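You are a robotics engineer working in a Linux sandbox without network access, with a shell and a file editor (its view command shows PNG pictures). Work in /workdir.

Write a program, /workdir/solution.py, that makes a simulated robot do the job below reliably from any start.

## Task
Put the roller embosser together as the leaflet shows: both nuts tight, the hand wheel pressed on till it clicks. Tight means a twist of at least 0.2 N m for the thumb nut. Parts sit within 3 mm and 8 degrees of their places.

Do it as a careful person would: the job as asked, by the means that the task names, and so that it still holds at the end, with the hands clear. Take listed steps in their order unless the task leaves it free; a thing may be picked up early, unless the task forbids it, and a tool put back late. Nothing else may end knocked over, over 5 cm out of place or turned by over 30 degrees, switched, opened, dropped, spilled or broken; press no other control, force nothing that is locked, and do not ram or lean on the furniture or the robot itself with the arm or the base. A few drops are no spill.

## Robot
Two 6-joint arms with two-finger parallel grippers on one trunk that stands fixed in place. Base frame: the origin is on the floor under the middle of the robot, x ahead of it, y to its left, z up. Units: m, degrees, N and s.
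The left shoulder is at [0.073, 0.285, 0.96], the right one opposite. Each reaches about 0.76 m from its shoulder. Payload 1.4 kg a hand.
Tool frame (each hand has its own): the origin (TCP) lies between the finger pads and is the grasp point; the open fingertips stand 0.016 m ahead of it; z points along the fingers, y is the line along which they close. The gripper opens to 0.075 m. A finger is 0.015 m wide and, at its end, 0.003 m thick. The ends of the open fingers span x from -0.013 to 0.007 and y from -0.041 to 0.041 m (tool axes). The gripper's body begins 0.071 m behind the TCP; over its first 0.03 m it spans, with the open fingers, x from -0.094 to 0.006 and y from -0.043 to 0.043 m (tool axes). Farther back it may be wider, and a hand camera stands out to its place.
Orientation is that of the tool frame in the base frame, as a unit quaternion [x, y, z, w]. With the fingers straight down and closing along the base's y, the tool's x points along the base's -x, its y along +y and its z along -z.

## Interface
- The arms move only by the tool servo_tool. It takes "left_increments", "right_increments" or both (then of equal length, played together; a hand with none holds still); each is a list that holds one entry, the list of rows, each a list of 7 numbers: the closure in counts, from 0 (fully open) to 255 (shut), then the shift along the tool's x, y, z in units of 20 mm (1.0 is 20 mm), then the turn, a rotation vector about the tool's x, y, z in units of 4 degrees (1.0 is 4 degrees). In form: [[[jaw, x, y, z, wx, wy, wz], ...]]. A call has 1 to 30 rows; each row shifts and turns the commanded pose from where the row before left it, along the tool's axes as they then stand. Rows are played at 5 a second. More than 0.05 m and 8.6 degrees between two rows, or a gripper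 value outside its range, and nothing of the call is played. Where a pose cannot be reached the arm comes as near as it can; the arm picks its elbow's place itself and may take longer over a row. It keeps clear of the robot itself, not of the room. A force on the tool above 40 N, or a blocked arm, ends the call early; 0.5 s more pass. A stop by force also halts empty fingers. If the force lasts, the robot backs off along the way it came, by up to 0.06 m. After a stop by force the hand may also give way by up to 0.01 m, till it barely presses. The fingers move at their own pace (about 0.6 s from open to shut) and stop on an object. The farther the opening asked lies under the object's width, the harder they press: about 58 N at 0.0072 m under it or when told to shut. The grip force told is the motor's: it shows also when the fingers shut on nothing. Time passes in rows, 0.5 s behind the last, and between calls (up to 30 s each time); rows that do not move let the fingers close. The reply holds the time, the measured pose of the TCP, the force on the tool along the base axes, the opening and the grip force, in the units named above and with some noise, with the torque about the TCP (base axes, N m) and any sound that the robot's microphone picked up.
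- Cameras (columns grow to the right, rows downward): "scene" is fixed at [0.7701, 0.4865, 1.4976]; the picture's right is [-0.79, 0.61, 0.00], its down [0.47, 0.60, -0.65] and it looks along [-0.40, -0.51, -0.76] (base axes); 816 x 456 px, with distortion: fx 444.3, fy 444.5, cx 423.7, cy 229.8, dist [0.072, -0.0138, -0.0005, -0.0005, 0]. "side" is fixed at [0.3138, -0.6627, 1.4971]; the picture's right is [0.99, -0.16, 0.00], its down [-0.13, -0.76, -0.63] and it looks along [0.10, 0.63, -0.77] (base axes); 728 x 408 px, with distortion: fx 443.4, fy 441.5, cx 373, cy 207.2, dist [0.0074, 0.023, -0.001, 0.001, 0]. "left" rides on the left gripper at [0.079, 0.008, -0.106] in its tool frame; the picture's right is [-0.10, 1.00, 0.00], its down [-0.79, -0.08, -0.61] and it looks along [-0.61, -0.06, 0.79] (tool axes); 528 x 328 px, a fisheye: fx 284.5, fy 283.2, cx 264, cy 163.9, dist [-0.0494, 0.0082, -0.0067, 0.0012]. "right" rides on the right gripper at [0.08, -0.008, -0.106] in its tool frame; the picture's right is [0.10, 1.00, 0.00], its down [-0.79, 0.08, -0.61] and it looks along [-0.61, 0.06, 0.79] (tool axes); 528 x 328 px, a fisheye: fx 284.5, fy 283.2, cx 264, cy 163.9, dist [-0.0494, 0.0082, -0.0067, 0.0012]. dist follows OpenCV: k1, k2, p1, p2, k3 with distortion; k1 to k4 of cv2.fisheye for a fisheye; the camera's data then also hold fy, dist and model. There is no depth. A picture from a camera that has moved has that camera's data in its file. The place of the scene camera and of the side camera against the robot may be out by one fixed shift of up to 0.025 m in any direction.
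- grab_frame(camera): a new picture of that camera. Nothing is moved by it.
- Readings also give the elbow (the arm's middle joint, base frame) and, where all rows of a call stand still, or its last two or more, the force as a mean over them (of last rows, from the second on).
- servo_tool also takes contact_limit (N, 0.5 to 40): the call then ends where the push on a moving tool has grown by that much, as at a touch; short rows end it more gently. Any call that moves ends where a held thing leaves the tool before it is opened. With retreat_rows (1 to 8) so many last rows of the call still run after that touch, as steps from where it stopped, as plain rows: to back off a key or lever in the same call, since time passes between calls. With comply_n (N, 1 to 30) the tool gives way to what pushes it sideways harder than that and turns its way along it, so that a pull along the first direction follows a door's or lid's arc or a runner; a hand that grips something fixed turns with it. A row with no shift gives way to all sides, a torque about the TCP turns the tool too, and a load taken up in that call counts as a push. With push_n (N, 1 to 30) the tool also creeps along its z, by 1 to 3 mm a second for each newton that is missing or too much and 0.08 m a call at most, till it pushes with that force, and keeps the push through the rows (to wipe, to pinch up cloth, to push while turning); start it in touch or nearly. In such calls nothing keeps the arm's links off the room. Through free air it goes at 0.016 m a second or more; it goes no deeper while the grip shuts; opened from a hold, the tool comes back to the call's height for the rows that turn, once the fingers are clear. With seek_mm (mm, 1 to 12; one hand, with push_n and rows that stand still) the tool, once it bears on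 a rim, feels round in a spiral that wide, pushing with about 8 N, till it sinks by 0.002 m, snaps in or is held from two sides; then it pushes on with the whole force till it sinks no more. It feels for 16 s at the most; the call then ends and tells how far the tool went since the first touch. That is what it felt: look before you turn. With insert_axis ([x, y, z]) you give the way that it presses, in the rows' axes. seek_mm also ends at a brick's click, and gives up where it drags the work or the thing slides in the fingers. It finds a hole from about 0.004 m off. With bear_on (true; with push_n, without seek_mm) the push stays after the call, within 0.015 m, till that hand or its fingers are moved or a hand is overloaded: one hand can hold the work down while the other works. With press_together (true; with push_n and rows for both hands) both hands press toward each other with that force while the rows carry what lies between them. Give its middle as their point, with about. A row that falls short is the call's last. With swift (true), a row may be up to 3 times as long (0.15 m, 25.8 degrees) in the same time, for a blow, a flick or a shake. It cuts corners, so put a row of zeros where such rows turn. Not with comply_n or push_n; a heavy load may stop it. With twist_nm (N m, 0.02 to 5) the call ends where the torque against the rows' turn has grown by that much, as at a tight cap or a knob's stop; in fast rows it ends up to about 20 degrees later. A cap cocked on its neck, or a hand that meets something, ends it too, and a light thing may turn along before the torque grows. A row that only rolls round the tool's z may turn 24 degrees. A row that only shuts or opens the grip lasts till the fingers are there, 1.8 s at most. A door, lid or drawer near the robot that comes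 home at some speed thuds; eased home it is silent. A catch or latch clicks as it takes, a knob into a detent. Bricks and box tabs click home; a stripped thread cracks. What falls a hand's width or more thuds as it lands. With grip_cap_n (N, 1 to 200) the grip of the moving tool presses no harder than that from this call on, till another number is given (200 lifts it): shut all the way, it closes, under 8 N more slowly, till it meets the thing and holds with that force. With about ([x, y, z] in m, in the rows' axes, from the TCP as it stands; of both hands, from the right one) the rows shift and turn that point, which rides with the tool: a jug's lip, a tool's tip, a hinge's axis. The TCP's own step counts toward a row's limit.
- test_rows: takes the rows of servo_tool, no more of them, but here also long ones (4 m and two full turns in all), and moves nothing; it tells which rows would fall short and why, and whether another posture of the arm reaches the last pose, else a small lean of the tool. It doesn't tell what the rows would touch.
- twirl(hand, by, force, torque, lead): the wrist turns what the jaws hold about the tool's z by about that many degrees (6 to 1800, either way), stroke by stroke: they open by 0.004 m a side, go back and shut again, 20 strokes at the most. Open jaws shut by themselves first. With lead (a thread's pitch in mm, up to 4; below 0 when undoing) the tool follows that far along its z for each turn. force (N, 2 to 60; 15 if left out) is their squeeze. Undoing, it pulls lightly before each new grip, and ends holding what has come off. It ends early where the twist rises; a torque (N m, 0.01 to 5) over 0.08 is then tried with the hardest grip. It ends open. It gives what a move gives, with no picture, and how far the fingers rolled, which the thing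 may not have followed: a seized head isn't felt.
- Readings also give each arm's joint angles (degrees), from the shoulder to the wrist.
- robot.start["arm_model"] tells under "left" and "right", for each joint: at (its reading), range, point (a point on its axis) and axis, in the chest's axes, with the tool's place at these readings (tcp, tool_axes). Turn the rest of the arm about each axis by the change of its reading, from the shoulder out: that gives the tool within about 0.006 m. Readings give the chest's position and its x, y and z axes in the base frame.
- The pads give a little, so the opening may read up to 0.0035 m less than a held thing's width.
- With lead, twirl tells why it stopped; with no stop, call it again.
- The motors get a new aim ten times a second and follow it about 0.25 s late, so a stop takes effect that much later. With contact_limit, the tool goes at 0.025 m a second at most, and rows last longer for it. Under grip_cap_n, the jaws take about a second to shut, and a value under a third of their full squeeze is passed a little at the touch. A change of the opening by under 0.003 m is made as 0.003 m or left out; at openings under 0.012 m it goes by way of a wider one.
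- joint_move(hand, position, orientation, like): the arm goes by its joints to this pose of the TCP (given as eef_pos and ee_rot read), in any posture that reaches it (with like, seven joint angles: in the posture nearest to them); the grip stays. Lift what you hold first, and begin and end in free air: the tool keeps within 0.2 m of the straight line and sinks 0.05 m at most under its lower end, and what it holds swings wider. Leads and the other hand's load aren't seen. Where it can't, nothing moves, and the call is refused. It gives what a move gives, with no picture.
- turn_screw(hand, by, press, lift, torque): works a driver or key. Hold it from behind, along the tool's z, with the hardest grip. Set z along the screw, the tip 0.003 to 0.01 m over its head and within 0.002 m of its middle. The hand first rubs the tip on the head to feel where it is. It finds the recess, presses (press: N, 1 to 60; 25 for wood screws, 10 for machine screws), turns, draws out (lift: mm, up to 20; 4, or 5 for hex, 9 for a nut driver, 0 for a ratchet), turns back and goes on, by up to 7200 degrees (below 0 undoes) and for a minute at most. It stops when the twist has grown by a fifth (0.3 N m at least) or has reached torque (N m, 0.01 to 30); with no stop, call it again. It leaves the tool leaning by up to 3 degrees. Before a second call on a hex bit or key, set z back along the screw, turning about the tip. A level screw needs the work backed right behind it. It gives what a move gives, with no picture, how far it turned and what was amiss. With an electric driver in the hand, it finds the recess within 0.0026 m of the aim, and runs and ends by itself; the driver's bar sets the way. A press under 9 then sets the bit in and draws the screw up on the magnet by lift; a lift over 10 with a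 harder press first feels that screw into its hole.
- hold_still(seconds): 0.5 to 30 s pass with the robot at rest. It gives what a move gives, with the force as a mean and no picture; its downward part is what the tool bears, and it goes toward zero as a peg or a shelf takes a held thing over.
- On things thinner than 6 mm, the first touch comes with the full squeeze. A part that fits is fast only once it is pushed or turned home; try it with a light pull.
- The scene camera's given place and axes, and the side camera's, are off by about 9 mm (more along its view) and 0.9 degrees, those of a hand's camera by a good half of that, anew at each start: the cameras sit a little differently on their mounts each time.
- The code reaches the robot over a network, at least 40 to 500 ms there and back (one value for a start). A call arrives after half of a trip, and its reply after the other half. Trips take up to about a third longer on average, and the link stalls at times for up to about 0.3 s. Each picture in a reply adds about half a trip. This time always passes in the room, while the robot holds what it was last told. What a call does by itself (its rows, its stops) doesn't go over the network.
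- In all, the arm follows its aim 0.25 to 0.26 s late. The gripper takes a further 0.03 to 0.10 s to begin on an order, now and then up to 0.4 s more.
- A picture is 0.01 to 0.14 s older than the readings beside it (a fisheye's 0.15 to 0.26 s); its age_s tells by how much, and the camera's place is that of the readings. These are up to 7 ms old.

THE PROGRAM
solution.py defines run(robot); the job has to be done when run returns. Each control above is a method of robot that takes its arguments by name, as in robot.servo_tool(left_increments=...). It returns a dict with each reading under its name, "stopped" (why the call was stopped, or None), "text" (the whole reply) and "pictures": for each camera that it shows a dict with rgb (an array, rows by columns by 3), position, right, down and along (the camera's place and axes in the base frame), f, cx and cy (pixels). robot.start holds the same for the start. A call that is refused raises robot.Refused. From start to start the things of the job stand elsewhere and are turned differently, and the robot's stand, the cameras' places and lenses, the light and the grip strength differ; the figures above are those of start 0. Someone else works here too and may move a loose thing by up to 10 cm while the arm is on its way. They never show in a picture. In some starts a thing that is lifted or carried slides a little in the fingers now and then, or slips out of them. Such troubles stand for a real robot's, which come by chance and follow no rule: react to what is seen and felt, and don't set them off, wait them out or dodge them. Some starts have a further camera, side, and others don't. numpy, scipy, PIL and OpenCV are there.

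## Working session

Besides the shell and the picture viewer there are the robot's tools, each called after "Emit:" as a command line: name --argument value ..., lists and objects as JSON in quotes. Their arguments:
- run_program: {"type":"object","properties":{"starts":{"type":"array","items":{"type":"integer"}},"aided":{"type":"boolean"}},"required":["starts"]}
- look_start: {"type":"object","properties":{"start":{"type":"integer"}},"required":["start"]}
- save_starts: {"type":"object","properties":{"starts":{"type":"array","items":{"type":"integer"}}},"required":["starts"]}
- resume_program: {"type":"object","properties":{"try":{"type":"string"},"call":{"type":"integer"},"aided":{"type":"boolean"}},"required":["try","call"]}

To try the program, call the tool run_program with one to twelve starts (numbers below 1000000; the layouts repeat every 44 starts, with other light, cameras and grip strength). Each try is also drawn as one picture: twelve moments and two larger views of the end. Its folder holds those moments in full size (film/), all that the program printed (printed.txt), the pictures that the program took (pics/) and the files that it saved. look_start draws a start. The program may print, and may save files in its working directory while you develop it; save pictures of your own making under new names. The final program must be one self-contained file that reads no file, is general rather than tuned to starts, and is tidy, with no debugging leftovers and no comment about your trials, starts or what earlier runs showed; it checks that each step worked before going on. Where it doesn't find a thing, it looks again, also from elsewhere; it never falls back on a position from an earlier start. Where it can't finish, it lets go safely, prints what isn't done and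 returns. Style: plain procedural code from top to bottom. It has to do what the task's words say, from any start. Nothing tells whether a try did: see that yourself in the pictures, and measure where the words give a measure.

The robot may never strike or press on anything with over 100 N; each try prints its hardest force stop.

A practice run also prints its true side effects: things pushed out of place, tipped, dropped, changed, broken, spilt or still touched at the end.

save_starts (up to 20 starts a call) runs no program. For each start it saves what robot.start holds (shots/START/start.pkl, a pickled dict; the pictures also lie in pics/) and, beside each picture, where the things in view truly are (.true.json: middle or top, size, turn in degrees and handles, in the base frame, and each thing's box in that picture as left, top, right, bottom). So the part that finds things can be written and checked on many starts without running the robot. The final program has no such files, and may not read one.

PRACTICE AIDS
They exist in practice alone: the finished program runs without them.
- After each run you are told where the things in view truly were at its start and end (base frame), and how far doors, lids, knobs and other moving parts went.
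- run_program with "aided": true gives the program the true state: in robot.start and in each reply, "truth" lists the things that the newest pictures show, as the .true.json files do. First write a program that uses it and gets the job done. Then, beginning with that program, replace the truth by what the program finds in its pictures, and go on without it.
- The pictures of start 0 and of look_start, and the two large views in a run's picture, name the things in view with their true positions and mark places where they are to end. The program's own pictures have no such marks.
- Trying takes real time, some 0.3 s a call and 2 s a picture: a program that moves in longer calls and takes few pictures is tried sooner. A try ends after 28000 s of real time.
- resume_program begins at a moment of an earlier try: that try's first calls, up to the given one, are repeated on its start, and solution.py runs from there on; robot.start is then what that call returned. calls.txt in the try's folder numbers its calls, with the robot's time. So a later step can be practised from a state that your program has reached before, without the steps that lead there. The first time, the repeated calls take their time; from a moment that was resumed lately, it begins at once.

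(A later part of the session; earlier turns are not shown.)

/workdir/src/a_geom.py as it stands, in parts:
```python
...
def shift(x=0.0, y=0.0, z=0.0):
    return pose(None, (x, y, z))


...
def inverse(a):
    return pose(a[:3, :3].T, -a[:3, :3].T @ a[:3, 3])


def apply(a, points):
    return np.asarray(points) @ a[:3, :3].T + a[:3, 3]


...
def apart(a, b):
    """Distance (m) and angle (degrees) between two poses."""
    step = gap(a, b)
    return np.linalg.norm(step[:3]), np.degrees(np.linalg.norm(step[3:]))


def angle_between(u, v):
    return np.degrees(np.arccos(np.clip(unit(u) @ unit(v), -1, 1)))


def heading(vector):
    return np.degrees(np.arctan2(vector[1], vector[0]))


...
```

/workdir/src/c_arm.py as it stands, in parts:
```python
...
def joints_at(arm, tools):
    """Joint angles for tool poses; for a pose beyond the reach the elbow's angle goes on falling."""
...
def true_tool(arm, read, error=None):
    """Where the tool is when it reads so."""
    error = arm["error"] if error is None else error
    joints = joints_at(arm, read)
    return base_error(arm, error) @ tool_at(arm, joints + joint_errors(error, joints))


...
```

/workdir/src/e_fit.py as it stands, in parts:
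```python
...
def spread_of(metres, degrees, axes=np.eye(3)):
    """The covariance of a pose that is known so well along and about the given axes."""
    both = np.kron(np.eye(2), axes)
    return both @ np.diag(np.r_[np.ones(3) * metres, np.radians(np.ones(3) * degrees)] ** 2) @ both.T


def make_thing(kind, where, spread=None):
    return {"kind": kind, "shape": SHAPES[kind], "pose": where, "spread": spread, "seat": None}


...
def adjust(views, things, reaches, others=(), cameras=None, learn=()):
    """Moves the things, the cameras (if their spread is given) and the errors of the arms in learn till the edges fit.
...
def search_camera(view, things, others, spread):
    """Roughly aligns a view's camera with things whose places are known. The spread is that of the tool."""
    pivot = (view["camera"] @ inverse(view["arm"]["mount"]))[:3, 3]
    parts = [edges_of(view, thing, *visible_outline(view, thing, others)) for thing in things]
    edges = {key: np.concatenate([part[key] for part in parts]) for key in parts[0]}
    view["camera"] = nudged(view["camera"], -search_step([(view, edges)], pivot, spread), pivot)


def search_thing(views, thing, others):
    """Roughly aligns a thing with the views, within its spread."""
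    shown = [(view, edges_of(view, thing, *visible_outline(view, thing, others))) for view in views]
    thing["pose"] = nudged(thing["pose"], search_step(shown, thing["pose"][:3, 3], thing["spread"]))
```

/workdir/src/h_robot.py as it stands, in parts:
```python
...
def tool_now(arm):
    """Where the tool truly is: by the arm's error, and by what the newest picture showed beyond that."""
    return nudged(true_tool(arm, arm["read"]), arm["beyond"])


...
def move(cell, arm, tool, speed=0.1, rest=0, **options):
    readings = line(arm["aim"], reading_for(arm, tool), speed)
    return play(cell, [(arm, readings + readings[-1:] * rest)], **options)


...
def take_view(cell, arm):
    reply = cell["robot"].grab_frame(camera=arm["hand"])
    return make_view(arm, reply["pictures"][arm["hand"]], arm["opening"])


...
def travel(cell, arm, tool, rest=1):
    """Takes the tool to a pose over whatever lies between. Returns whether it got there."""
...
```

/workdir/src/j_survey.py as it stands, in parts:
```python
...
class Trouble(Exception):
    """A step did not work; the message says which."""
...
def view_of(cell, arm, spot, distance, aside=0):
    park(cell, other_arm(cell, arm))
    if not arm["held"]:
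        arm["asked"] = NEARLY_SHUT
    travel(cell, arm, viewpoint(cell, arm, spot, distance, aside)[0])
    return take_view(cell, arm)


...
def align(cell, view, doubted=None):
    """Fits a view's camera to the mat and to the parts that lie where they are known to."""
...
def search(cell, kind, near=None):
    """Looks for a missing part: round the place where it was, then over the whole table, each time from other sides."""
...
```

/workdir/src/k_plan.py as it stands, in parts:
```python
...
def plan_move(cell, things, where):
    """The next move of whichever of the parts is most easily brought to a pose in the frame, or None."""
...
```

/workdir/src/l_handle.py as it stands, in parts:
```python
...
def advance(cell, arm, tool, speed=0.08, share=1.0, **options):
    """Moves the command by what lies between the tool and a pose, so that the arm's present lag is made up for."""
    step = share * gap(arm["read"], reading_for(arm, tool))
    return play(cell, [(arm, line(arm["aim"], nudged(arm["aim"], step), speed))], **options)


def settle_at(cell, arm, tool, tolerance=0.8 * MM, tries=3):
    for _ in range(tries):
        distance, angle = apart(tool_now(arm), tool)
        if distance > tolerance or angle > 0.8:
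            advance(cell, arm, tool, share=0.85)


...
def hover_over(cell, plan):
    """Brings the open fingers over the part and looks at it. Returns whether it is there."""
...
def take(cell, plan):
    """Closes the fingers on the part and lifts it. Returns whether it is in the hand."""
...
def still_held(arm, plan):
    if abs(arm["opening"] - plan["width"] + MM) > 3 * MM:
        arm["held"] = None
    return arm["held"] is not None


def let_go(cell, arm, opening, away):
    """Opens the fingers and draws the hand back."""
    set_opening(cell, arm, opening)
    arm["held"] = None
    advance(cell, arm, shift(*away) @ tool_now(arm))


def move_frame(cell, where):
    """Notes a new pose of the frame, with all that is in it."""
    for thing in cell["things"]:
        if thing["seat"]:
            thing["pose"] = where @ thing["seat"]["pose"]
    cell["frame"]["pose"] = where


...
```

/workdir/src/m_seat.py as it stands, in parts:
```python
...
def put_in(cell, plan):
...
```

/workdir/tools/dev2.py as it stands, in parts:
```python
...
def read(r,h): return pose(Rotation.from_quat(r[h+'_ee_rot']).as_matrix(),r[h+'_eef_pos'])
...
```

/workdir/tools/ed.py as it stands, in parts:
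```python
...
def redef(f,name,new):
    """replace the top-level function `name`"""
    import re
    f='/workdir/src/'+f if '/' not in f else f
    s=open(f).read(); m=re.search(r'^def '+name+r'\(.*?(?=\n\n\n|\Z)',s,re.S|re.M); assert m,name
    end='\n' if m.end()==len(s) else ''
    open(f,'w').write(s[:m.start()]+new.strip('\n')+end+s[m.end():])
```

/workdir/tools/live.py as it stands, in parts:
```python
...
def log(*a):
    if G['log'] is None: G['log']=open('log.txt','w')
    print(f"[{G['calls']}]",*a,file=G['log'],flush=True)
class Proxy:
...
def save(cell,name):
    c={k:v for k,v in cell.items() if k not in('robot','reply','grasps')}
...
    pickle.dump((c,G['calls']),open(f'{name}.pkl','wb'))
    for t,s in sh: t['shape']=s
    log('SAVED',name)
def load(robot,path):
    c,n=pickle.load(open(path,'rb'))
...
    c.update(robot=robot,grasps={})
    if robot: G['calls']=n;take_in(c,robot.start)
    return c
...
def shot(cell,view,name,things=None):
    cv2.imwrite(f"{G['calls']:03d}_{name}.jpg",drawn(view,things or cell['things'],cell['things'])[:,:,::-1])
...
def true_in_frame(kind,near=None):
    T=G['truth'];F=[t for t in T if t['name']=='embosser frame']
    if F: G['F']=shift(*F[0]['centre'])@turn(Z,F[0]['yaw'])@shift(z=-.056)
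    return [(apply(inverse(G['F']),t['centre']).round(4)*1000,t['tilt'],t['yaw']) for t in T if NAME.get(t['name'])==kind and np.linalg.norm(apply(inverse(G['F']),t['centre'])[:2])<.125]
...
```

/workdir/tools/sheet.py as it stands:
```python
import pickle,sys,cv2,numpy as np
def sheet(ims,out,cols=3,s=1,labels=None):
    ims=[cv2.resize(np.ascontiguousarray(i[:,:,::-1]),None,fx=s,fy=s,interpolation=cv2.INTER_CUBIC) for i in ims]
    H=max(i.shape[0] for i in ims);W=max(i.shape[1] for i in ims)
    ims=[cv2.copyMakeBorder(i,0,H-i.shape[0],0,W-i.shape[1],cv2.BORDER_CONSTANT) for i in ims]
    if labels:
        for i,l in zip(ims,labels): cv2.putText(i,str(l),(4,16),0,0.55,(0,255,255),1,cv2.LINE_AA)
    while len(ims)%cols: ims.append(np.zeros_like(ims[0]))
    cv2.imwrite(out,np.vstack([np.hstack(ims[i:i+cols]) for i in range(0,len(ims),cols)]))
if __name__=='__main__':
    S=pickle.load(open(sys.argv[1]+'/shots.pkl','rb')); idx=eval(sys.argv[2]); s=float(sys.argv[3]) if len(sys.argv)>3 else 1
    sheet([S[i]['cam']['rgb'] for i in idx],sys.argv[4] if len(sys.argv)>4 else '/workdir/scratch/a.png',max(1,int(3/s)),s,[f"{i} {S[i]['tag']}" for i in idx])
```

```bash
cd /workdir; cat tools/live.py tools/off.py tools/ed.py tools/lib.py scratch/p1.py; grep -E "PLAN|took|look|hover" runs/018_start32/log.txt | cut -c1-220
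```

```text
# helpers for test programs that run on the robot
import sys; sys.path[:0]=['/workdir/tools']
from lib import *
exec(compile(src(),'SRC','exec'))
from sheet import sheet
np.set_printoptions(suppress=True,precision=2,linewidth=200)
U=np.array([1000]*3+[57.3]*3)
NAME={'embosser frame':'frame','half bearing':'half','double bearing':'double','spring pad':'pad','rubber roller':'rubber','flower roller':'flower','top bridge':'bridge','feed plate':'feed','thumb nut':'nut','hand wheel':'wheel'}
G={'calls':0,'truth':None,'log':None}
def log(*a):
    if G['log'] is None: G['log']=open('log.txt','w')
    print(f"[{G['calls']}]",*a,file=G['log'],flush=True)
class Proxy:
    def __init__(s,r): s.r=r;s.start=r.start;s.Refused=r.Refused;G.update(calls=0,log=None,truth=r.start.get('truth'))
    def __getattr__(s,n):
        def call(**k):
            G['calls']+=1;r=getattr(s.r,n)(**k);G['last']=r
            if r.get('truth'): G['truth']=r['truth']
            if n=='servo_tool':
                for l in r['text'].split('\n'):
                    if not l.startswith(('time_s','left_','right_','left ','right ','chest','stopped')) and l.strip(): log('NOTE',l[:200])
            if r.get('stopped'): log('STOPPED',n,r['stopped'])
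            for l in r['text'].split('\n'):
                if any(w in l.lower() for w in('sound','heard','click','thud','crack')): log('HEARD',l[:200])
            return r
        return call
def state(cell,arm,tag=''):
    r=cell['reply'];h=arm['hand']
    log(tag,'lag',gap(arm['aim'],arm['read'])*U,'F',r.get(h+'_mean force',r[h+'_wrist_force']),'T',r[h+'_wrist_torque'],'w',arm['opening'],r['stopped'] or '')
def save(cell,name):
    c={k:v for k,v in cell.items() if k not in('robot','reply','grasps')}
    sh=[(t,t.pop('shape')) for t in cell['things']+[cell[k] for k in('mat','ground','rests','leaflet')]]
    pickle.dump((c,G['calls']),open(f'{name}.pkl','wb'))
    for t,s in sh: t['shape']=s
    log('SAVED',name)
def load(robot,path):
    c,n=pickle.load(open(path,'rb'))
    for t in c['things']+[c[k] for k in('mat','ground','rests','leaflet')]: t['shape']=SHAPES[t['kind']]
    c.update(robot=robot,grasps={})
    if robot: G['calls']=n;take_in(c,robot.start)
    return c
def drawn(view,things,others=None,s=2,g=0.7):
    im=cv2.resize((255*(view['rgb']/255)**g).astype(np.uint8),None,fx=s,fy=s,interpolation=cv2.INTER_CUBIC)
    for t in things:
        e=edges_of(view,t,*visible_outline(view,t,things if others is None else others))
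        for u in e['pixels']: cv2.circle(im,(int(((u[0]+.5)*s-.5)*16),int(((u[1]+.5)*s-.5)*16)),8,(0,255,255),-1,cv2.LINE_AA,4)
    return im
def shot(cell,view,name,things=None):
    cv2.imwrite(f"{G['calls']:03d}_{name}.jpg",drawn(view,things or cell['things'],cell['things'])[:,:,::-1])
def raw(v): return dict(hand=v['arm']['hand'],rgb=v['rgb'],lens=v['lens'],read=v['read'],camera=v['camera'],opening=v['opening'],mount=v['arm']['mount'])
def true_in_frame(kind,near=None):
    T=G['truth'];F=[t for t in T if t['name']=='embosser frame']
    if F: G['F']=shift(*F[0]['centre'])@turn(Z,F[0]['yaw'])@shift(z=-.056)
    return [(apply(inverse(G['F']),t['centre']).round(4)*1000,t['tilt'],t['yaw']) for t in T if NAME.get(t['name'])==kind and np.linalg.norm(apply(inverse(G['F']),t['centre'])[:2])<.125]
def file_view(cell,path,opening):
    import json
    j=json.load(open(path+'.json'));j['rgb']=cv2.imread(path+'.png')[:,:,::-1].copy()
    return make_view(cell['arms'][path.endswith('right')],j,opening)
def crop(view,things,others=None,r=55,s=4):
    u=project(view['lens'],apply(inverse(view['camera']),things[0]['pose'][:3,3][None]))[0]
    return cv2.getRectSubPix(drawn(view,things,others,s),(2*r*s,2*r*s),(float(u[0]*s),float(u[1]*s)))
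def trace(cell,arm,place,radius): log('   r%.1f'%(radius*1000),gap(place,inverse(cell['frame']['pose'])@arm['held']['pose'])*U,cell['reply'][arm['hand']+'_wrist_force'])
def note_look(cell,arm,view,place):
    t=arm['held'];shot(cell,view,t['kind'])
    log('look F%.2f P%.2f/%.0f'%(cell['frame']['support'],t['support'],t['seen']),'slip',gap(arm['as taken'],arm['in hand'])*U,'at',gap(place,inverse(cell['frame']['pose'])@t['pose'])*U,'true',[(p-place[:3,3]*1000,a) for p,a,b in true_in_frame(t['kind']) if np.linalg.norm(p[:2]-place[:2,3]*1000)<20][-1:])
def fetch(cell,S):
    for _ in range(4):
        t0=time.time();plan=plan_move(cell,[t for t in cell['things'] if t['kind']==S['kind'] and not t['seat']],cell['frame']['pose']@S['pose']);t=plan['thing'];p0=t['pose']
        log('PLAN',S['name'],plan['arm']['hand'],'cost %.0f moves %d rise %.1f %.1fs'%(plan['cost'],plan['moves'],plan['release']['rise']*1000,time.time()-t0))
        ok=hover_over(cell,plan);log('hover',ok,'%.2f'%t['support'],gap(p0,t['pose'])*U,'beyond',plan['arm']['beyond']*U)
        d,a=apart(p0,t['pose'])
        if ok and d<.008 and a<10 and take(cell,plan): log('took',plan['arm']['opening']);return plan
# offline helpers
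import sys; sys.path[:0]=['/workdir/tools']
from lib import *
exec(src())
from sheet import sheet
from truth import things as truth_of
np.set_printoptions(suppress=True,precision=2,linewidth=200)
U=np.array([1000]*3+[57.3]*3)
NAME={'embosser frame':'frame','half bearing':'half','double bearing':'double','spring pad':'pad','rubber roller':'rubber','flower roller':'flower','top bridge':'bridge','feed plate':'feed','thumb nut':'nut','hand wheel':'wheel'}
def drawn(view,things,others=None,s=2,g=0.7):
    im=cv2.resize((255*(view['rgb']/255)**g).astype(np.uint8),None,fx=s,fy=s,interpolation=cv2.INTER_CUBIC)
    for t in things:
        e=edges_of(view,t,*visible_outline(view,t,things if others is None else others))
        for u in e['pixels']: cv2.circle(im,(int(((u[0]+.5)*s-.5)*16),int(((u[1]+.5)*s-.5)*16)),8,(0,255,255),-1,cv2.LINE_AA,4)
    return im
def load_survey(path):
    R,A,T=pickle.load(open(path,'rb'))
    for a in A: a.update(error=usual_error(a),mount=a['given mount'],held=None,beyond=np.zeros(6));a['error weights']=first_error_weights(a)
    V=[]
    for r in R:
        v=dict(r,arm=A[r['hand']=='right'],**edge_images(r['rgb']));v['camera']=expected_camera(v);V.append(v)
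    return {'arms':A,'things':[],'fixed':[]},V
def report(cell,s,T=None):
    T=T or truth_of(s);mat=cell['mat'];T0=truth_of(s%44)
    w=[t for t in T0 if t['name']=='hand wheel'][0];M=shift(*w['centre'])@turn(Z,w['yaw']+180)@shift(-.026,.19,-.024);C=M@inverse(mat['pose']);out=[]
    for kind,n in COUNTS.items():
        F=[f for f in cell['things'] if f['kind']==kind];o=kind[:3]
        for f in F:
            c=apply(C@f['pose'],{'frame':(0,0,.056),'rubber':(.0095,0,0)}.get(kind,(0,0,0)))
            t=min((t for t in T if NAME.get(t['name'])==kind),key=lambda t:np.linalg.norm(c-t['centre']));d=np.linalg.norm(c-t['centre'])*1000
            tilt=angle_between(f['pose'][:3,2],Z);dt=abs(tilt-t['tilt'])
            if kind in('rubber','flower','wheel'): dt=0
            if kind=='frame': dt=abs((heading(f['pose'][:3,0])-t['yaw']+180)%360-180)
            if kind in('double','pad','nut'): dt=min(dt,abs(180-tilt-t['tilt']))
            o+=f" {f['support']*100:.0f}"+(f"!!({d:.0f},{tilt:.0f}|{t['tilt']})" if d>4 or dt>8 else '')
        if len(F)<n: o+=' !!MISSING'
        out.append(o)
    return f"mat {mat['support']:.2f} {gap(M,mat['pose'])[:3]*1000} "+' '.join(out)
def truth_cell(s):
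    """a cell with true poses and nominal arms"""
    T=truth_of(s);w=[t for t in T if t['name']=='hand wheel'][0];M=shift(*w['centre'])@turn(Z,w['yaw']+180)@shift(-.026,.19,-.024)
    st=pickle.load(open(f'/workdir/shots/{s}/start.pkl','rb'))
    cell=make_cell(type('R',(),{'start':st}))
    cell['mat']=make_thing('mat',M);cell.update(ground=make_thing("ground",M),rests=make_thing("rests",M),leaflet=make_thing("leaflet",M@LEAFLET_ON_MAT))
    for t in T:
        k=NAME.get(t['name'])
        if not k: continue
        R=turn(Z,t['yaw']);c=np.array(t['centre'])
        if k in('rubber','flower','wheel'): R=pose(M[:3,:3])@turn(Z,-90)
        elif t['tilt']==180: R=R@turn(X,180)
        elif abs(t['tilt']-90)<3: R=R@turn(Y,90)
        elif t['tilt']>1:
            b=beyond_mat(cell,c);o=M[:3,b.argmax()];o=o*np.sign(o@(c-M[:3,3]));tl=t['tilt']
            R=turn(np.cross(Z,o),min(tl,180-tl))@R@(turn(X,180) if tl>90 else np.eye(4))
        P=shift(*c)@R@shift(*-np.array({'frame':(0,0,.056),'rubber':(.0095,0,0)}.get(k,(0,0,0))))
        cell['things'].append(make_thing(k,P))
    cell['frame']=[t for t in cell['things'] if t['kind']=='frame'][0]
    return cell
def sub(f,a,b):
    f='/workdir/src/'+f if '/' not in f else f
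    s=open(f).read(); assert s.count(a)==1,(f,a,s.count(a)); open(f,'w').write(s.replace(a,b))
def redef(f,name,new):
    """replace the top-level function `name`"""
    import re
    f='/workdir/src/'+f if '/' not in f else f
    s=open(f).read(); m=re.search(r'^def '+name+r'\(.*?(?=\n\n\n|\Z)',s,re.S|re.M); assert m,name
    end='\n' if m.end()==len(s) else ''
    open(f,'w').write(s[:m.start()]+new.strip('\n')+end+s[m.end():])
import glob,pickle,sys,os,time
def src(*names):
    g={}
    code=''.join(open(f).read() for f in sorted(glob.glob('/workdir/src/*.py')) if not names or os.path.basename(f)[0] in names)
    return code
import sys; sys.path[:0]=['/workdir/tools']
from off import *
for s in map(int,sys.argv[1:]):
    cell=truth_cell(s);F=cell['frame']
    for S in SEATS:
        t0=time.time();C=[t for t in cell['things'] if t['kind']==S['kind'] and not t['seat']]
        p=plan_move(cell,C,F['pose']@S['pose']);t=p['thing'] if p else C[0]
        if p:
            a=t['pose']@p['symmetry']@p['grasp'];b=p['end']@p['grasp']
            print(S['kind'],len(cell['grasps'][S['kind']]['costs']),f"{time.time()-t0:.1f}s cost {p['cost']:.0f} moves {p['moves']}",p['arm']['hand'],'tilt',round(angle_between(a[:3,2],-Z)),round(angle_between(b[:3,2],-Z)),'part in tool',inverse(p['grasp'])[:3,3]*1000,'rise %.1f'%(p['release']['rise']*1000),np.degrees(joints_at(p['arm'],b)).round())
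        else: print(S['kind'],'NONE',time.time()-t0)
        t['pose']=F['pose']@S['pose'];t['seat']=S
[24] PLAN lower half bearing right cost 72 moves 2 rise 0.0 1.9s
[26] hover True 0.59 [ 0.95 -0.18  0.13 -0.    0.    0.45] beyond [-0.21 -1.28 -0.22 -0.26 -0.03  0.  ]
[32] took 0.0181
[34] look F0.67 P0.58/366 slip [-0.43  0.19  1.67 -0.17  0.66  0.16] at [  0.84  -0.06 101.03  -0.29  -0.5   -0.66] true []
[65] PLAN lower half bearing right cost 82 moves 2 rise 0.0 1.4s
[67] hover True 0.58 [ 0.96 -0.    0.04  0.   -0.   -0.57] beyond [-1.34  0.03 -0.08 -0.08  0.17  0.24]
[72] took 0.0181
[74] look F0.64 P0.58/388 slip [ 0.39  0.3   1.63 -0.2   3.45  0.07] at [  1.91   0.04 101.69  -1.    -2.92  -0.66] true []
[78] look F0.66 P0.60/387 slip [ 0.2   0.29  1.69 -0.23  2.93 -0.16] at [-1.41  0.08 98.56  0.12  0.6   0.08] true []
[107] PLAN rubber roller left cost 40 moves 1 rise 0.0 8.1s
[110] hover True 0.40 [ 0.52 -0.15  0.16 -0.03  0.    0.35] beyond [-0.7  -0.42 -0.18 -0.02  0.09 -0.12]
[114] took 0.0292
[116] look F0.54 P0.46/565 slip [-1.29 -0.16  0.24 -0.   -1.22  0.12] at [-4.59 -0.18 68.49 -0.02  1.47 -0.9 ] true [(array([ 5. ,  0.5, 69.5]), 90)]
[121] look F0.56 P0.49/444 slip [-1.31 -0.13  0.42 -0.   -1.03  0.2 ] at [ 0.75 -1.05 16.48  0.65 -0.44 -0.03] true [(array([10. , -0.5, 18.5]), 88)]
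[131] PLAN double bearing left cost 6 moves 1 rise 0.5 0.3s
[133] hover True 0.57 [ 0.08 -0.61 -0.2  -0.02 -0.01  0.02] beyond [-0.59  0.13 -0.71  0.27 -0.07  0.04]
[140] took 0.0185
[142] look F0.58 P0.56/532 slip [ 0.03  0.01  0.01  0.37 -0.56  0.08] at [ 1.7   0.25 63.11  0.78 -0.07 -0.13] true [(array([ 2. ,  1.5, 63.5]), 0)]
[162] PLAN double bearing right cost 9 moves 1 rise 0.7 0.0s
[165] hover True 0.54 [-0.1   0.42 -0.17  0.   -0.    0.67] beyond [-0.98 -0.49  0.17  0.04 -0.01 -0.01]
[172] took 0.0185
[174] look F0.58 P0.56/569 slip [ 0.14  0.11  1.81 -0.31 -0.33 -0.43] at [ 0.65 -0.37 60.48 -0.12  0.21  0.58] true [(array([ 1. ,  0.5, 60.5]), 1)]
[190] PLAN flower roller left cost 14 moves 1 rise 0.5 0.1s
[193] hover True 0.63 [-0.21 -0.22  0.74 -0.03  0.   -0.11] beyond [-0.35 -0.32 -0.28  0.1   0.03 -0.07]
[200] took 0.0292
[202] look F0.61 P0.42/606 slip [-1.27 -0.13 -1.56 -0.    0.29 -0.37] at [-1.14 -2.62 39.37 -1.07 -0.17  1.02] true [(array([-1. , -2.5, 40.5]), 91)]
[207] look F0.63 P0.49/581 slip [-1.45 -0.05 -2.99  0.01 -1.03 -0.49] at [ 1.43  0.13 22.25  0.51 -1.45 -0.2 ] true [(array([ 1. , -0.5, 22.5]), 91)]
[216] PLAN upper half bearing left cost 12 moves 1 rise 3.0 1.3s
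[218] hover True 0.55 [ 1.07 -0.49 -0.59  0.   -0.   -1.02] beyond [ 0.58  0.61 -0.7   0.25 -0.03 -0.07]
[224] took 0.0185
[226] look F0.59 P0.51/298 slip [ 0.11 -0.05  0.28 -0.07 -1.75 -0.03] at [-2.2   0.05 36.26  2.22  0.31  0.19] true [(array([-2. , -0.5, 38.5]), 180)]
[241] PLAN upper half bearing right cost 68 moves 2 rise 0.0 1.8s
[244] hover True 0.64 [ 0.66  0.2  -0.12  0.   -0.    0.22] beyond [ 0.07 -0.63  0.02 -0.09 -0.02  0.05]
[251] took 0.0181
[253] look F0.57 P0.48/262 slip [-0.63  0.17  0.2   0.2  -0.34 -0.6 ] at [  0.89   0.5  104.42  -0.26   0.46   0.07] true []
[277] PLAN spring pad left cost 20 moves 1 rise 0.7 0.4s
[280] hover True 0.50 [ 0.2  -0.25 -0.22  0.    0.01  0.47] beyond [-1.05  1.22 -1.14  0.19 -0.2   0.03]
[285] took 0.0181
[287] look F0.46 P0.42/279 slip [-0.13  0.11 -0.15 -0.35  1.1   0.41] at [ 1.91  0.04 20.97 -0.93  0.49 -0.85] true [(array([ 2. ,  1.5, 20.5]), 2)]
[302] PLAN spring pad right cost 11 moves 1 rise 0.0 0.2s
[305] hover True 0.64 [-0.02  0.07  0.23  0.    0.   -0.55] beyond [-0.45 -0.42  0.2   0.04  0.    0.  ]
[311] took 0.0181
[313] look F0.53 P0.47/313 slip [-0.58 -0.16 -0.3   0.21  3.3  -0.32] at [ 2.02 -0.1  23.51 -3.74  0.17  0.49] true [(array([ 2. ,  0.5, 23.5]), 1)]
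[317] look F0.52 P0.53/316 slip [-0.51 -0.15 -0.35  0.22  3.47 -0.19] at [ 0.61  0.27 15.63  0.06 -0.12 -0.4 ] true [(array([ 0. ,  0.5, 15.5]), 3)]
[327] PLAN top bridge left cost 11 moves 1 rise 0.0 0.3s
[330] hover True 0.86 [ 1.22  0.46  1.29 -0.49  1.44 -0.28] beyond [-0.59 -0.02 -0.41  0.06  0.06 -0.06]
[335] took 0.0233
[337] look F0.61 P0.65/408 slip [-0.64  0.01  1.51 -0.44 -1.09 -0.05] at [-3.26 -2.89 23.55 -0.04 -1.19  0.95] true [(array([-3. , -3.5, 23. ]), 1)]
```

```bash
cd /workdir; ls runs/018_start32 runs/018_start32/film; sed -n 80,400p runs/018_start32/log.txt | grep -vE "PLAN|took|look|hover" | sed -n 1,200p | cut -c1-120 | awk 'NR%1==0' | tail -95
```

```text
runs/018_start32:
034_half.jpg
065_check.jpg
074_half.jpg
078_half.jpg
107_check.jpg
116_rubber.jpg
121_rubber.jpg
131_check.jpg
142_double.jpg
162_check.jpg
174_double.jpg
190_check.jpg
202_flower.jpg
207_flower.jpg
216_check.jpg
226_half.jpg
241_check.jpg
253_half.jpg
277_check.jpg
287_pad.jpg
302_check.jpg
313_pad.jpg
317_pad.jpg
327_check.jpg
337_bridge.jpg
353_check.jpg
calls.txt
film
film.png
log.txt
pics
printed.txt
s0.pkl
s1.pkl
s10.pkl
s2.pkl
s3.pkl
s4.pkl
s5.pkl
s6.pkl
s7.pkl
s8.pkl
s9.pkl
solution.py
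surveyed.pkl

runs/018_start32/film:
00_0s.png
01_23s.png
02_66s.png
03_83s.png
04_108s.png
05_137s.png
06_178s.png
07_222s.png
08_278s.png
09_332s.png
10_412s.png
11_505s.png
[156]    r0.0 [-0.54  0.3   3.93  0.09  0.07 -0.13] [0.5, -0.4, 0.3]
[157]    r1.5 [ 0.42 -0.71 -3.49  0.09  0.06 -0.25] [1.6, -0.5, 0.1]
[162] SAVED s3
[164] NOTE heard: thud
[164] HEARD heard: thud
[178]    r0.0 [-0.08  0.96 57.47 -0.01  0.04 -0.13] [1.7, 1.6, 2.9]
[179]    r0.0 [-0.08  0.89 57.18  0.21  0.15 -0.11] [2.9, 4.0, 5.7]
[180]    r1.5 [ 0.07  0.83 57.23  0.69  0.7  -0.17] [2.6, 2.7, 4.8]
[181]    r2.5 [-0.33  0.94 57.14  0.81  0.81 -0.16] [2.3, 1.8, 2.9]
[182]    r3.5 [-1.16  1.15 57.05  1.04  1.15 -0.23] [2.0, 2.2, 3.6]
[183]    r4.5 [-1.69  1.39 57.07  1.39  1.47 -0.2 ] [3.3, 2.3, 4.0]
[184]    r5.5 [-1.48  1.82 57.18  1.63  1.47 -0.31] [2.6, 3.2, 2.6]
[185]    r6.5 [-1.78  2.04 57.09  1.85  1.58 -0.41] [1.3, 2.3, 2.7]
[190] SAVED s4
[192] NOTE heard: thud, thud
[192] HEARD heard: thud, thud
[211]    r0.0 [ 0.77  1.64  2.97 -0.12 -0.18  0.16] [-0.5, 0.0, -2.0]
[216] SAVED s5
[230]    r0.0 [-0.09  1.58 24.21  0.4   0.09  0.05] [0.4, 0.6, 1.4]
[231]    r0.0 [ 0.23  1.12 19.15  0.29  0.08  0.05] [0.8, -0.3, -0.2]
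[232]    r0.0 [ 0.55  1.05 15.01  0.18  0.08  0.05] [0.5, 0.4, 0.3]
[233]    r0.0 [ 0.45  1.24 10.14  0.29  0.08  0.05] [1.0, 0.2, -0.4]
[234]    r0.0 [0.14 1.1  6.13 0.29 0.09 0.05] [-5.1, -0.4, 0.2]
[235]    r0.0 [0.46 0.8  6.13 0.29 0.08 0.05] [-0.4, 0.2, 0.4]
[236]    r1.5 [0.97 0.56 1.51 0.29 0.19 0.05] [1.6, 0.3, -1.1]
[241] SAVED s6
[243] NOTE heard: thud
[243] HEARD heard: thud
[257]    r0.0 [ 0.72 -0.27 90.86  0.22  0.12 -0.05] [-0.6, -1.8, 0.0]
[258]    r0.0 [ 0.88 -1.1  85.34  0.13  0.04 -0.06] [0.6, 0.3, 0.7]
[259]    r0.0 [ 0.83 -1.17 78.95  0.22  0.12 -0.05] [1.0, -0.2, 0.2]
[260]    r0.0 [ 0.09 -0.77 73.33  0.22  0.11 -0.05] [0.3, -0.4, 0.5]
[261]    r0.0 [ 0.76 -0.88 66.92  0.13  0.04 -0.06] [0.0, 0.5, -0.1]
[262]    r0.0 [ 0.49 -0.68 62.03  0.22  0.11 -0.05] [0.7, 0.3, 0.1]
[263]    r0.0 [ 0.35 -0.68 56.23  0.22  0.11 -0.05] [0.1, -1.0, 0.6]
[264]    r0.0 [ 1.01 -0.5  50.72  0.13  0.04 -0.06] [-0.2, -0.3, 0.5]
[265]    r0.0 [-0.02 -0.92 44.67  0.04 -0.05  0.01] [-2.0, -3.8, 0.2]
[266]    r0.0 [-0.07 -0.08 38.39  0.13  0.04 -0.06] [-0.1, -1.0, 1.1]
[267]    r0.0 [-0.29  0.64 31.99  0.15  0.04 -0.22] [-2.0, -2.6, 0.5]
[268]    r0.0 [-0.06  0.54 26.5   0.22  0.11 -0.05] [0.1, 0.0, 0.4]
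[269]    r0.0 [-0.11  0.24 20.69  0.21  0.11 -0.05] [0.9, 0.4, 1.3]
[270]    r0.0 [ 0.14 -0.46 14.28  0.21  0.11 -0.05] [0.0, 0.0, 1.3]
[271]    r0.0 [ 1.71  0.43  8.59  0.13  0.04 -0.06] [-3.6, -3.5, 1.1]
[272]    r0.0 [ 0.88  0.02  2.45  0.05 -0.04 -0.07] [-0.6, 0.1, -0.4]
[277] SAVED s7
[291]    r0.0 [ 1.13  1.42 14.    0.98 -0.16 -0.03] [3.0, 0.8, 2.9]
[292]    r1.5 [ 0.8   2.88 13.81  1.66 -0.18  0.09] [-0.7, 1.2, 2.2]
[293]    r2.5 [ 1.12  3.7  13.61  1.9  -0.16 -0.02] [0.9, 0.9, 2.4]
[294]    r3.5 [ 0.99  4.03 13.51  2.34 -0.22  0.21] [-3.8, 0.3, 2.6]
[295]    r4.5 [ 1.95  4.14 13.4   2.58 -0.1   0.13] [-1.0, 0.6, 1.4]
[296]    r5.5 [ 3.62  3.03 13.54  2.7   0.1   0.18] [-3.3, 1.8, 1.9]
[297]    r6.5 [ 2.45  2.74 13.53  2.7   0.08  0.29] [-0.8, 1.1, 1.1]
[302] SAVED s8
[319]    r0.0 [ 0.35 -0.17 11.91  0.06 -0.17 -0.06] [3.0, 3.4, 1.8]
[320]    r0.0 [-0.56 -1.15  8.49 -0.05  0.05  0.08] [0.7, 1.0, 0.8]
[321]    r0.0 [-0.44 -1.12  6.   -0.04  0.16  0.1 ] [1.3, 2.0, 1.1]
[322]    r1.5 [-0.36 -1.32 -0.59  0.07  0.16  0.1 ] [2.8, 2.4, -0.5]
[327] SAVED s9
[341]    r0.0 [ 0.35  2.52 18.64  0.35 -0.14 -0.06] [4.7, -3.0, 2.6]
[342]    r0.0 [ 1.69  1.89 18.31  0.35  0.01 -0.3 ] [3.0, -0.8, 5.3]
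[343]    r1.5 [ 1.65  1.78 18.51  0.82 -0.31 -0.31] [-1.7, 1.3, 2.5]
[344]    r2.5 [ 1.65  1.81 18.47  1.06 -0.23 -0.46] [-2.2, 1.8, 1.9]
[345]    r3.5 [ 1.88  1.23 18.4   1.21 -0.25 -0.14] [0.3, 1.5, 1.7]
[346]    r4.5 [ 2.71  1.46 18.37  1.53 -0.27  0.03] [-4.9, 5.6, 2.2]
[347]    r5.5 [ 2.91  1.05 18.34  1.53 -0.11  0.03] [-1.8, 2.3, 2.6]
[348]    r6.5 [ 3.96  0.65 18.07  1.68 -0.13  0.04] [-4.6, 4.3, 1.5]
[353] SAVED s10
```

View /workdir/start0/pics/000_scene.png

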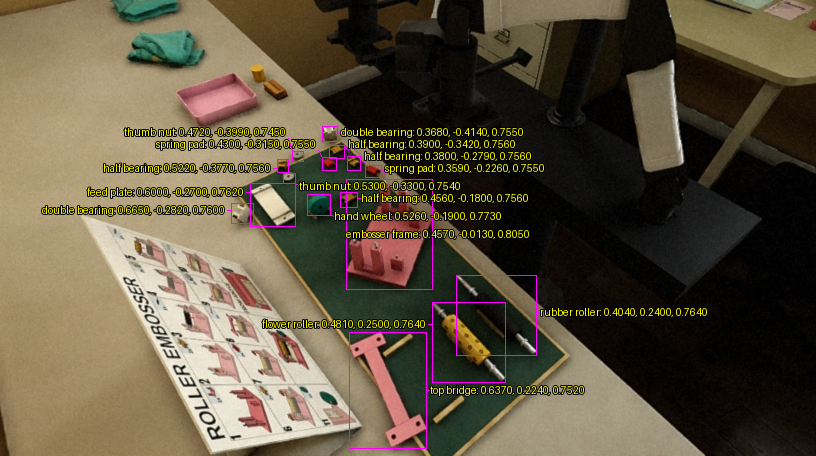

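```bash
cd /workdir; cat > /tmp/e.py <<'EOF'
import sys; sys.path.insert(0,'/workdir/tools')
from ed import *
redef('l_handle.py','look_at_frame','''
def fit_held(cell, view):
    """Fits the pose in the hand of what the hand holds."""
    arm = view["arm"]
    held, tool = arm["held"], tool_now(arm)
    held["pose"], held["spread"] = tool @ arm["in hand"], spread_of((1.5 * MM, 0.6 * MM, 1.2 * MM), (1.2, 4, 1.2), tool[:3, :3])
    held["expected"] = tool @ arm["as taken"]
    search_thing([view], held, cell["things"])
    adjust([view], [held], (4, 3, 3, 2, 2), cell["things"])
    del held["expected"]
    arm["in hand"] = inverse(tool) @ held["pose"]


def set_down(cell, plan):
    """Lays the held part on the mat, to take it anew from there."""
    arm, thing, end = plan["arm"], plan["thing"], plan["end"]
    travel(cell, arm, shift(z=0.02) @ end @ inverse(arm["in hand"]))
    if not still_held(arm, plan):
        return
    view = take_view(cell, arm)
    align(cell, view, thing)
    fit_held(cell, view)
    settle_at(cell, arm, shift(z=0.008) @ end @ inverse(arm["in hand"]), 1.5 * MM)
    advance(cell, arm, shift(z=-2.5 * MM) @ end @ inverse(arm["in hand"]), 0.03)
    let_go(cell, arm, plan["release"]["opening"], -0.025 * tool_now(arm)[:3, 2])
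    thing["pose"] = end


def look_at_frame(cell, arm, doubt=1.0):
    """Takes a view and fits the frame, the hand's place and the pose of what it holds. Returns the view."""
    view = take_view(cell, arm)
    frame = make_thing("frame", cell["frame"]["pose"], spread_of((2.5 * MM * doubt, 2.5 * MM * doubt, 0.01 * MM), (0.01, 0.01, doubt)))
    others = [thing for thing in cell["things"] if thing is not cell["frame"]]
    view["camera"] = tool_now(arm) @ arm["mount"]
    search_camera(view, [frame], others, spread_of(2 * MM * doubt, 0.6 * doubt))
    adjust([view], [frame], (4, 3, 3, 2, 2), others, CAMERA_SPREAD)
    move_frame(cell, frame["pose"])
    cell["frame"]["support"] = frame["support"]
    arm["beyond"] = gap(true_tool(arm, arm["read"]), view["camera"] @ inverse(arm["mount"]))
    if arm["held"]:
        fit_held(cell, view)
    return view
''')
EOF
python3 /tmp/e.py
cat > scratch/p2.py <<'EOF'
import sys; sys.path[:0]=['/workdir/tools']
from live import *
cell=load(None,'/workdir/runs/018_start32/surveyed.pkl')
for t in cell['things']: print(t['kind'],t['pose'][:3,3]*1000,round(angle_between(t['pose'][:3,2],Z)),round(heading(t['pose'][:3,0])))
F=cell['frame']
for S in SEATS:
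    t0=time.time();C=[t for t in cell['things'] if t['kind']==S['kind'] and not t['seat']]
    p=plan_move(cell,C,F['pose']@S['pose']);t=p['thing'] if p else C[0]
    if p:
        a=t['pose']@p['symmetry']@p['grasp'];b=p['end']@p['grasp']
        print(S['kind'],t['pose'][:3,3]*1000,f"{time.time()-t0:.1f}s cost {p['cost']:.0f} moves {p['moves']}",p['arm']['hand'],'tilt',round(angle_between(a[:3,2],-Z)),round(angle_between(b[:3,2],-Z)),'rise %.1f'%(p['release']['rise']*1000),np.degrees(joints_at(p['arm'],a)).round(),np.degrees(joints_at(p['arm'],b)).round())
    else: print(S['kind'],'NONE',time.time()-t0)
    t['pose']=F['pose']@S['pose'];t['seat']=S
EOF
export OMP_NUM_THREADS=1 OPENBLAS_NUM_THREADS=1; python3 scratch/p2.py
```

```text
frame [352.2  161.11 748.02] 0 -90
bridge [449.67 425.06 750.65] 1 49
rubber [253.28 401.07 761.2 ] 0 -90
flower [330.39 400.98 761.64] 0 90
feed [ 450.5  -118.39  760.72] 0 90
wheel [376.09 -38.73 771.5 ] 0 90
pad [ 354.87 -163.68  753.06] 0 -2
pad [ 430.76 -215.11  753.03] 0 112
half [ 219.77 -140.55  753.43] 0 53
half [306.37 -28.96 754.27] 180 90
half [ 240.1  -224.67  753.51] 0 93
half [ 241.03 -190.81  753.8 ] 180 90
double [314.24  11.13 762.66] 0 65
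double [ 369.98 -255.38  753.39] 0 64
nut [287.72 -80.78 752.31] 0 0
nut [ 301.57 -258.07  743.05] 0 0
half [ 219.77 -140.55  753.43] 2.0s cost 72 moves 2 right tilt 20 20 rise 0.0 [ 22.  28. 134.  29.  17.  57.] [ 63.  50.  91.  57.  -9. -26.]
half [ 240.1  -224.67  753.51] 1.5s cost 82 moves 2 right tilt 20 20 rise 0.0 [ 16.  34. 123.  42.   4.  12.] [ 60.  54.  82.  63.  -5. -14.]
rubber [253.28 401.07 761.2 ] 8.6s cost 40 moves 1 left tilt 0 20 rise 0.0 [ 31.  14. 145.  21.   0. -59.] [ -18.   43.   93.   63.   -6. -108.]
double [314.24  11.13 762.66] 0.3s cost 6 moves 1 left tilt 0 0 rise 0.5 [-46.  46.  89.  45.   0. -21.] [ -9.  29. 108.  43.   0. -10.]
double [ 369.98 -255.38  753.39] 0.0s cost 9 moves 1 right tilt 10 10 rise 0.7 [  7.  28. 124.  20.  -5.  32.] [50. 58. 56. 59. -7. 49.]
flower [330.39 400.98 761.64] 0.1s cost 14 moves 1 left tilt 10 0 rise 0.5 [ 31.  21. 135.  15.  -5. -59.] [-31.  28. 107.  46.  -0.  59.]
half [306.37 -28.96 754.27] 1.2s cost 12 moves 1 left tilt 0 0 rise 3.0 [-49.  49.  84.  47.  -0. -49.] [ -9.  26. 106.  48.   0. -10.]
half [ 241.03 -190.81  753.8 ] 1.8s cost 68 moves 2 right tilt 10 10 rise 0.0 [ 23.  25. 131.  33.   4.  23.] [ 62.  44.  96.  48.  -5. -27.]
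pad [ 354.87 -163.68  753.06] 0.5s cost 20 moves 1 left tilt 20 20 rise 0.7 [-56.  67.  50.  47. -12.  35.] [-12.   7. 128.  25.   4. -11.]
pad [ 430.76 -215.11  753.03] 0.2s cost 11 moves 1 right tilt 10 10 rise 0.0 [ 13.  38. 104.  28.   1.  -9.] [50. 56. 51. 67. -7. 49.]
bridge [449.67 425.06 750.65] 0.3s cost 11 moves 1 left tilt 1 0 rise 0.0 [ 21.  51.  81.  47.  -1. -28.] [-31.  25. 103.  53.  -0.  59.]
nut [287.72 -80.78 752.31] 0.3s cost 10 moves 1 left tilt 0 0 rise 0.0 [-59.  61.  63.  57.   0.   1.] [-12.  20. 108.  52.   0.   3.]
nut [ 301.57 -258.07  743.05] 0.1s cost 14 moves 1 right tilt 10 10 rise 0.0 [ 11.  34. 119.  36.  -1.  -4.] [ 57.  58.  47.  75. -10. -93.]
feed NONE 2.7113699913024902
wheel [376.09 -38.73 771.5 ] 0.8s cost 70 moves 2 left tilt 0 0 rise 0.0 [-43.  61.  58.  61.  -0. -43.] [-61.  54.  72.  54.  -0.  -1.]
```

```bash
cd /workdir; cat > src/p_build.py <<'EOF'


# ---------------------------------------------------------------- the assembly, step by step

def loose(cell, kind):
    return [thing for thing in cell["things"] if thing["kind"] == kind and not thing["seat"]]


def look_for(cell, thing):
    """Forgets where a part was and looks for it, beginning there."""
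    cell["things"] = [other for other in cell["things"] if other is not thing]
    search(cell, thing["kind"], thing["pose"][:3, 3] * (1, 1, 0) + cell["mat"]["pose"][2, 3] * Z)


def fetch(cell, place):
    """Takes a part for this place in hand, setting it down and taking it anew where that is needed. Returns the plan of the last move."""
    kind = place["kind"]
    for _ in range(12):
        if not loose(cell, kind):
            search(cell, kind)
        if not loose(cell, kind):
            raise Trouble("no " + place["name"] + " was found")
        plan = plan_move(cell, loose(cell, kind), cell["frame"]["pose"] @ place["pose"])
        if not plan:
            raise Trouble("the " + place["name"] + " can't be taken where it lies")
        note_plan(cell, place, plan)
        thing, before = plan["thing"], plan["thing"]["pose"]
        if not hover_over(cell, plan):
            look_for(cell, thing)
            continue
        distance, angle = apart(before, thing["pose"])
        log('hover %.2f' % thing['support'], gap(before, thing['pose']) * U, 'beyond', plan['arm']['beyond'] * U)
        if distance < 0.008 and angle < 10 and take(cell, plan):
            if plan["final"]:
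                return plan
            set_down(cell, plan)
    raise Trouble("the " + place["name"] + " could not be taken")
EOF
python3 - <<'EOF'
import re
s=open('/workdir/tools/live.py').read()
s=s[:s.index('def fetch(')]+'''def note_plan(cell,S,plan): log('PLAN',S['name'],plan['arm']['hand'],'cost %.0f moves %d rise %.1f'%(plan['cost'],plan['moves'],plan['release']['rise']*1000))
'''
open('/workdir/tools/live.py','w').write(s)
EOF
cat > solution.py <<'EOF'
import sys; sys.path.insert(0,'/workdir/tools')
from live import *
def run(robot):
    cell=load(Proxy(robot),'/workdir/runs/018_start32/surveyed.pkl')
    for i,S in enumerate(SEATS[:11]):
        plan=fetch(cell,S);t=plan['thing']
        ok=put_in(cell,plan);t['seat']=S;t['pose']=cell['frame']['pose']@S['pose']
        v=view_of(cell,plan['arm'],apply(cell['frame']['pose'],(0,.0175,.05)),.2);v=look_at_frame(cell,plan['arm']);shot(cell,v,'check')
        log('DONE',S['name'],ok,true_in_frame(S['kind']));save(cell,f's{i}')
EOF
```

```text
(no output)
```

Emit:
resume_program --try "018_start32" --call 24 --aided true

```text
start 32: the program ran to its end; ended at 500 s after 335 calls; force stops 0; side effects: em middle0 on the floor; picture: runs/019_start32/film.png
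truly, at the start (base frame, m): embosser frame middle [0.353, 0.16, 0.805], turned -90.0 degrees; half bearing middle [0.219, -0.142, 0.756], turned -126.0 degrees; double bearing middle [0.314, 0.01, 0.764], turned -115.0 degrees; half bearing middle [0.24, -0.192, 0.756], turned -90.0 degrees; spring pad middle [0.354, -0.165, 0.755], turned -3.0 degrees; half bearing middle [0.239, -0.226, 0.756], turned 92.0 degrees; double bearing middle [0.369, -0.257, 0.755], turned -115.0 degrees; half bearing middle [0.306, -0.03, 0.756], turned -90.0 degrees; spring pad middle [0.43, -0.217, 0.755], turned 112.0 degrees; rubber roller middle [0.254, 0.39, 0.764], turned 0.0 degrees; flower roller middle [0.331, 0.4, 0.764], turned -180.0 degrees; top bridge middle [0.451, 0.424, 0.752], turned 49.0 degrees; feed plate middle [0.45, -0.12, 0.762], turned -90.0 degrees; thumb nut middle [0.287, -0.082, 0.754], turned -113.0 degrees; thumb nut middle [0.3, -0.26, 0.745], turned -12.0 degrees; hand wheel middle [0.376, -0.04, 0.773], turned -180.0 degrees
truly, at the end (base frame, m): embosser frame middle [0.353, 0.16, 0.805], turned -90.0 degrees; half bearing middle [0.37, 0.24, 0.78], turned 90.0 degrees; double bearing middle [-0.802, 0.913, 0.009], turned 87.0 degrees; half bearing middle [0.37, 0.079, 0.811], turned 90.0 degrees; spring pad middle [0.371, 0.24, 0.826], turned 90.0 degrees; half bearing middle [0.37, 0.079, 0.78], turned 90.0 degrees; double bearing middle [0.309, -0.392, 0.755], turned -106.0 degrees; half bearing middle [0.37, 0.239, 0.813], turned -90.0 degrees; spring pad middle [0.37, 0.08, 0.824], turned 90.0 degrees; rubber roller middle [0.397, 0.149, 0.776], turned -116.0 degrees; flower roller middle [0.37, 0.159, 0.805], turned 3.0 degrees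; top bridge middle [0.37, 0.159, 0.847], turned -90.0 degrees; feed plate middle [0.45, -0.12, 0.762], turned -90.0 degrees; thumb nut middle [0.287, -0.082, 0.754], turned -113.0 degrees; thumb nut middle [0.3, -0.26, 0.745], turned -12.0 degrees; hand wheel middle [0.376, -0.04, 0.773], turned 180.0 degrees
```

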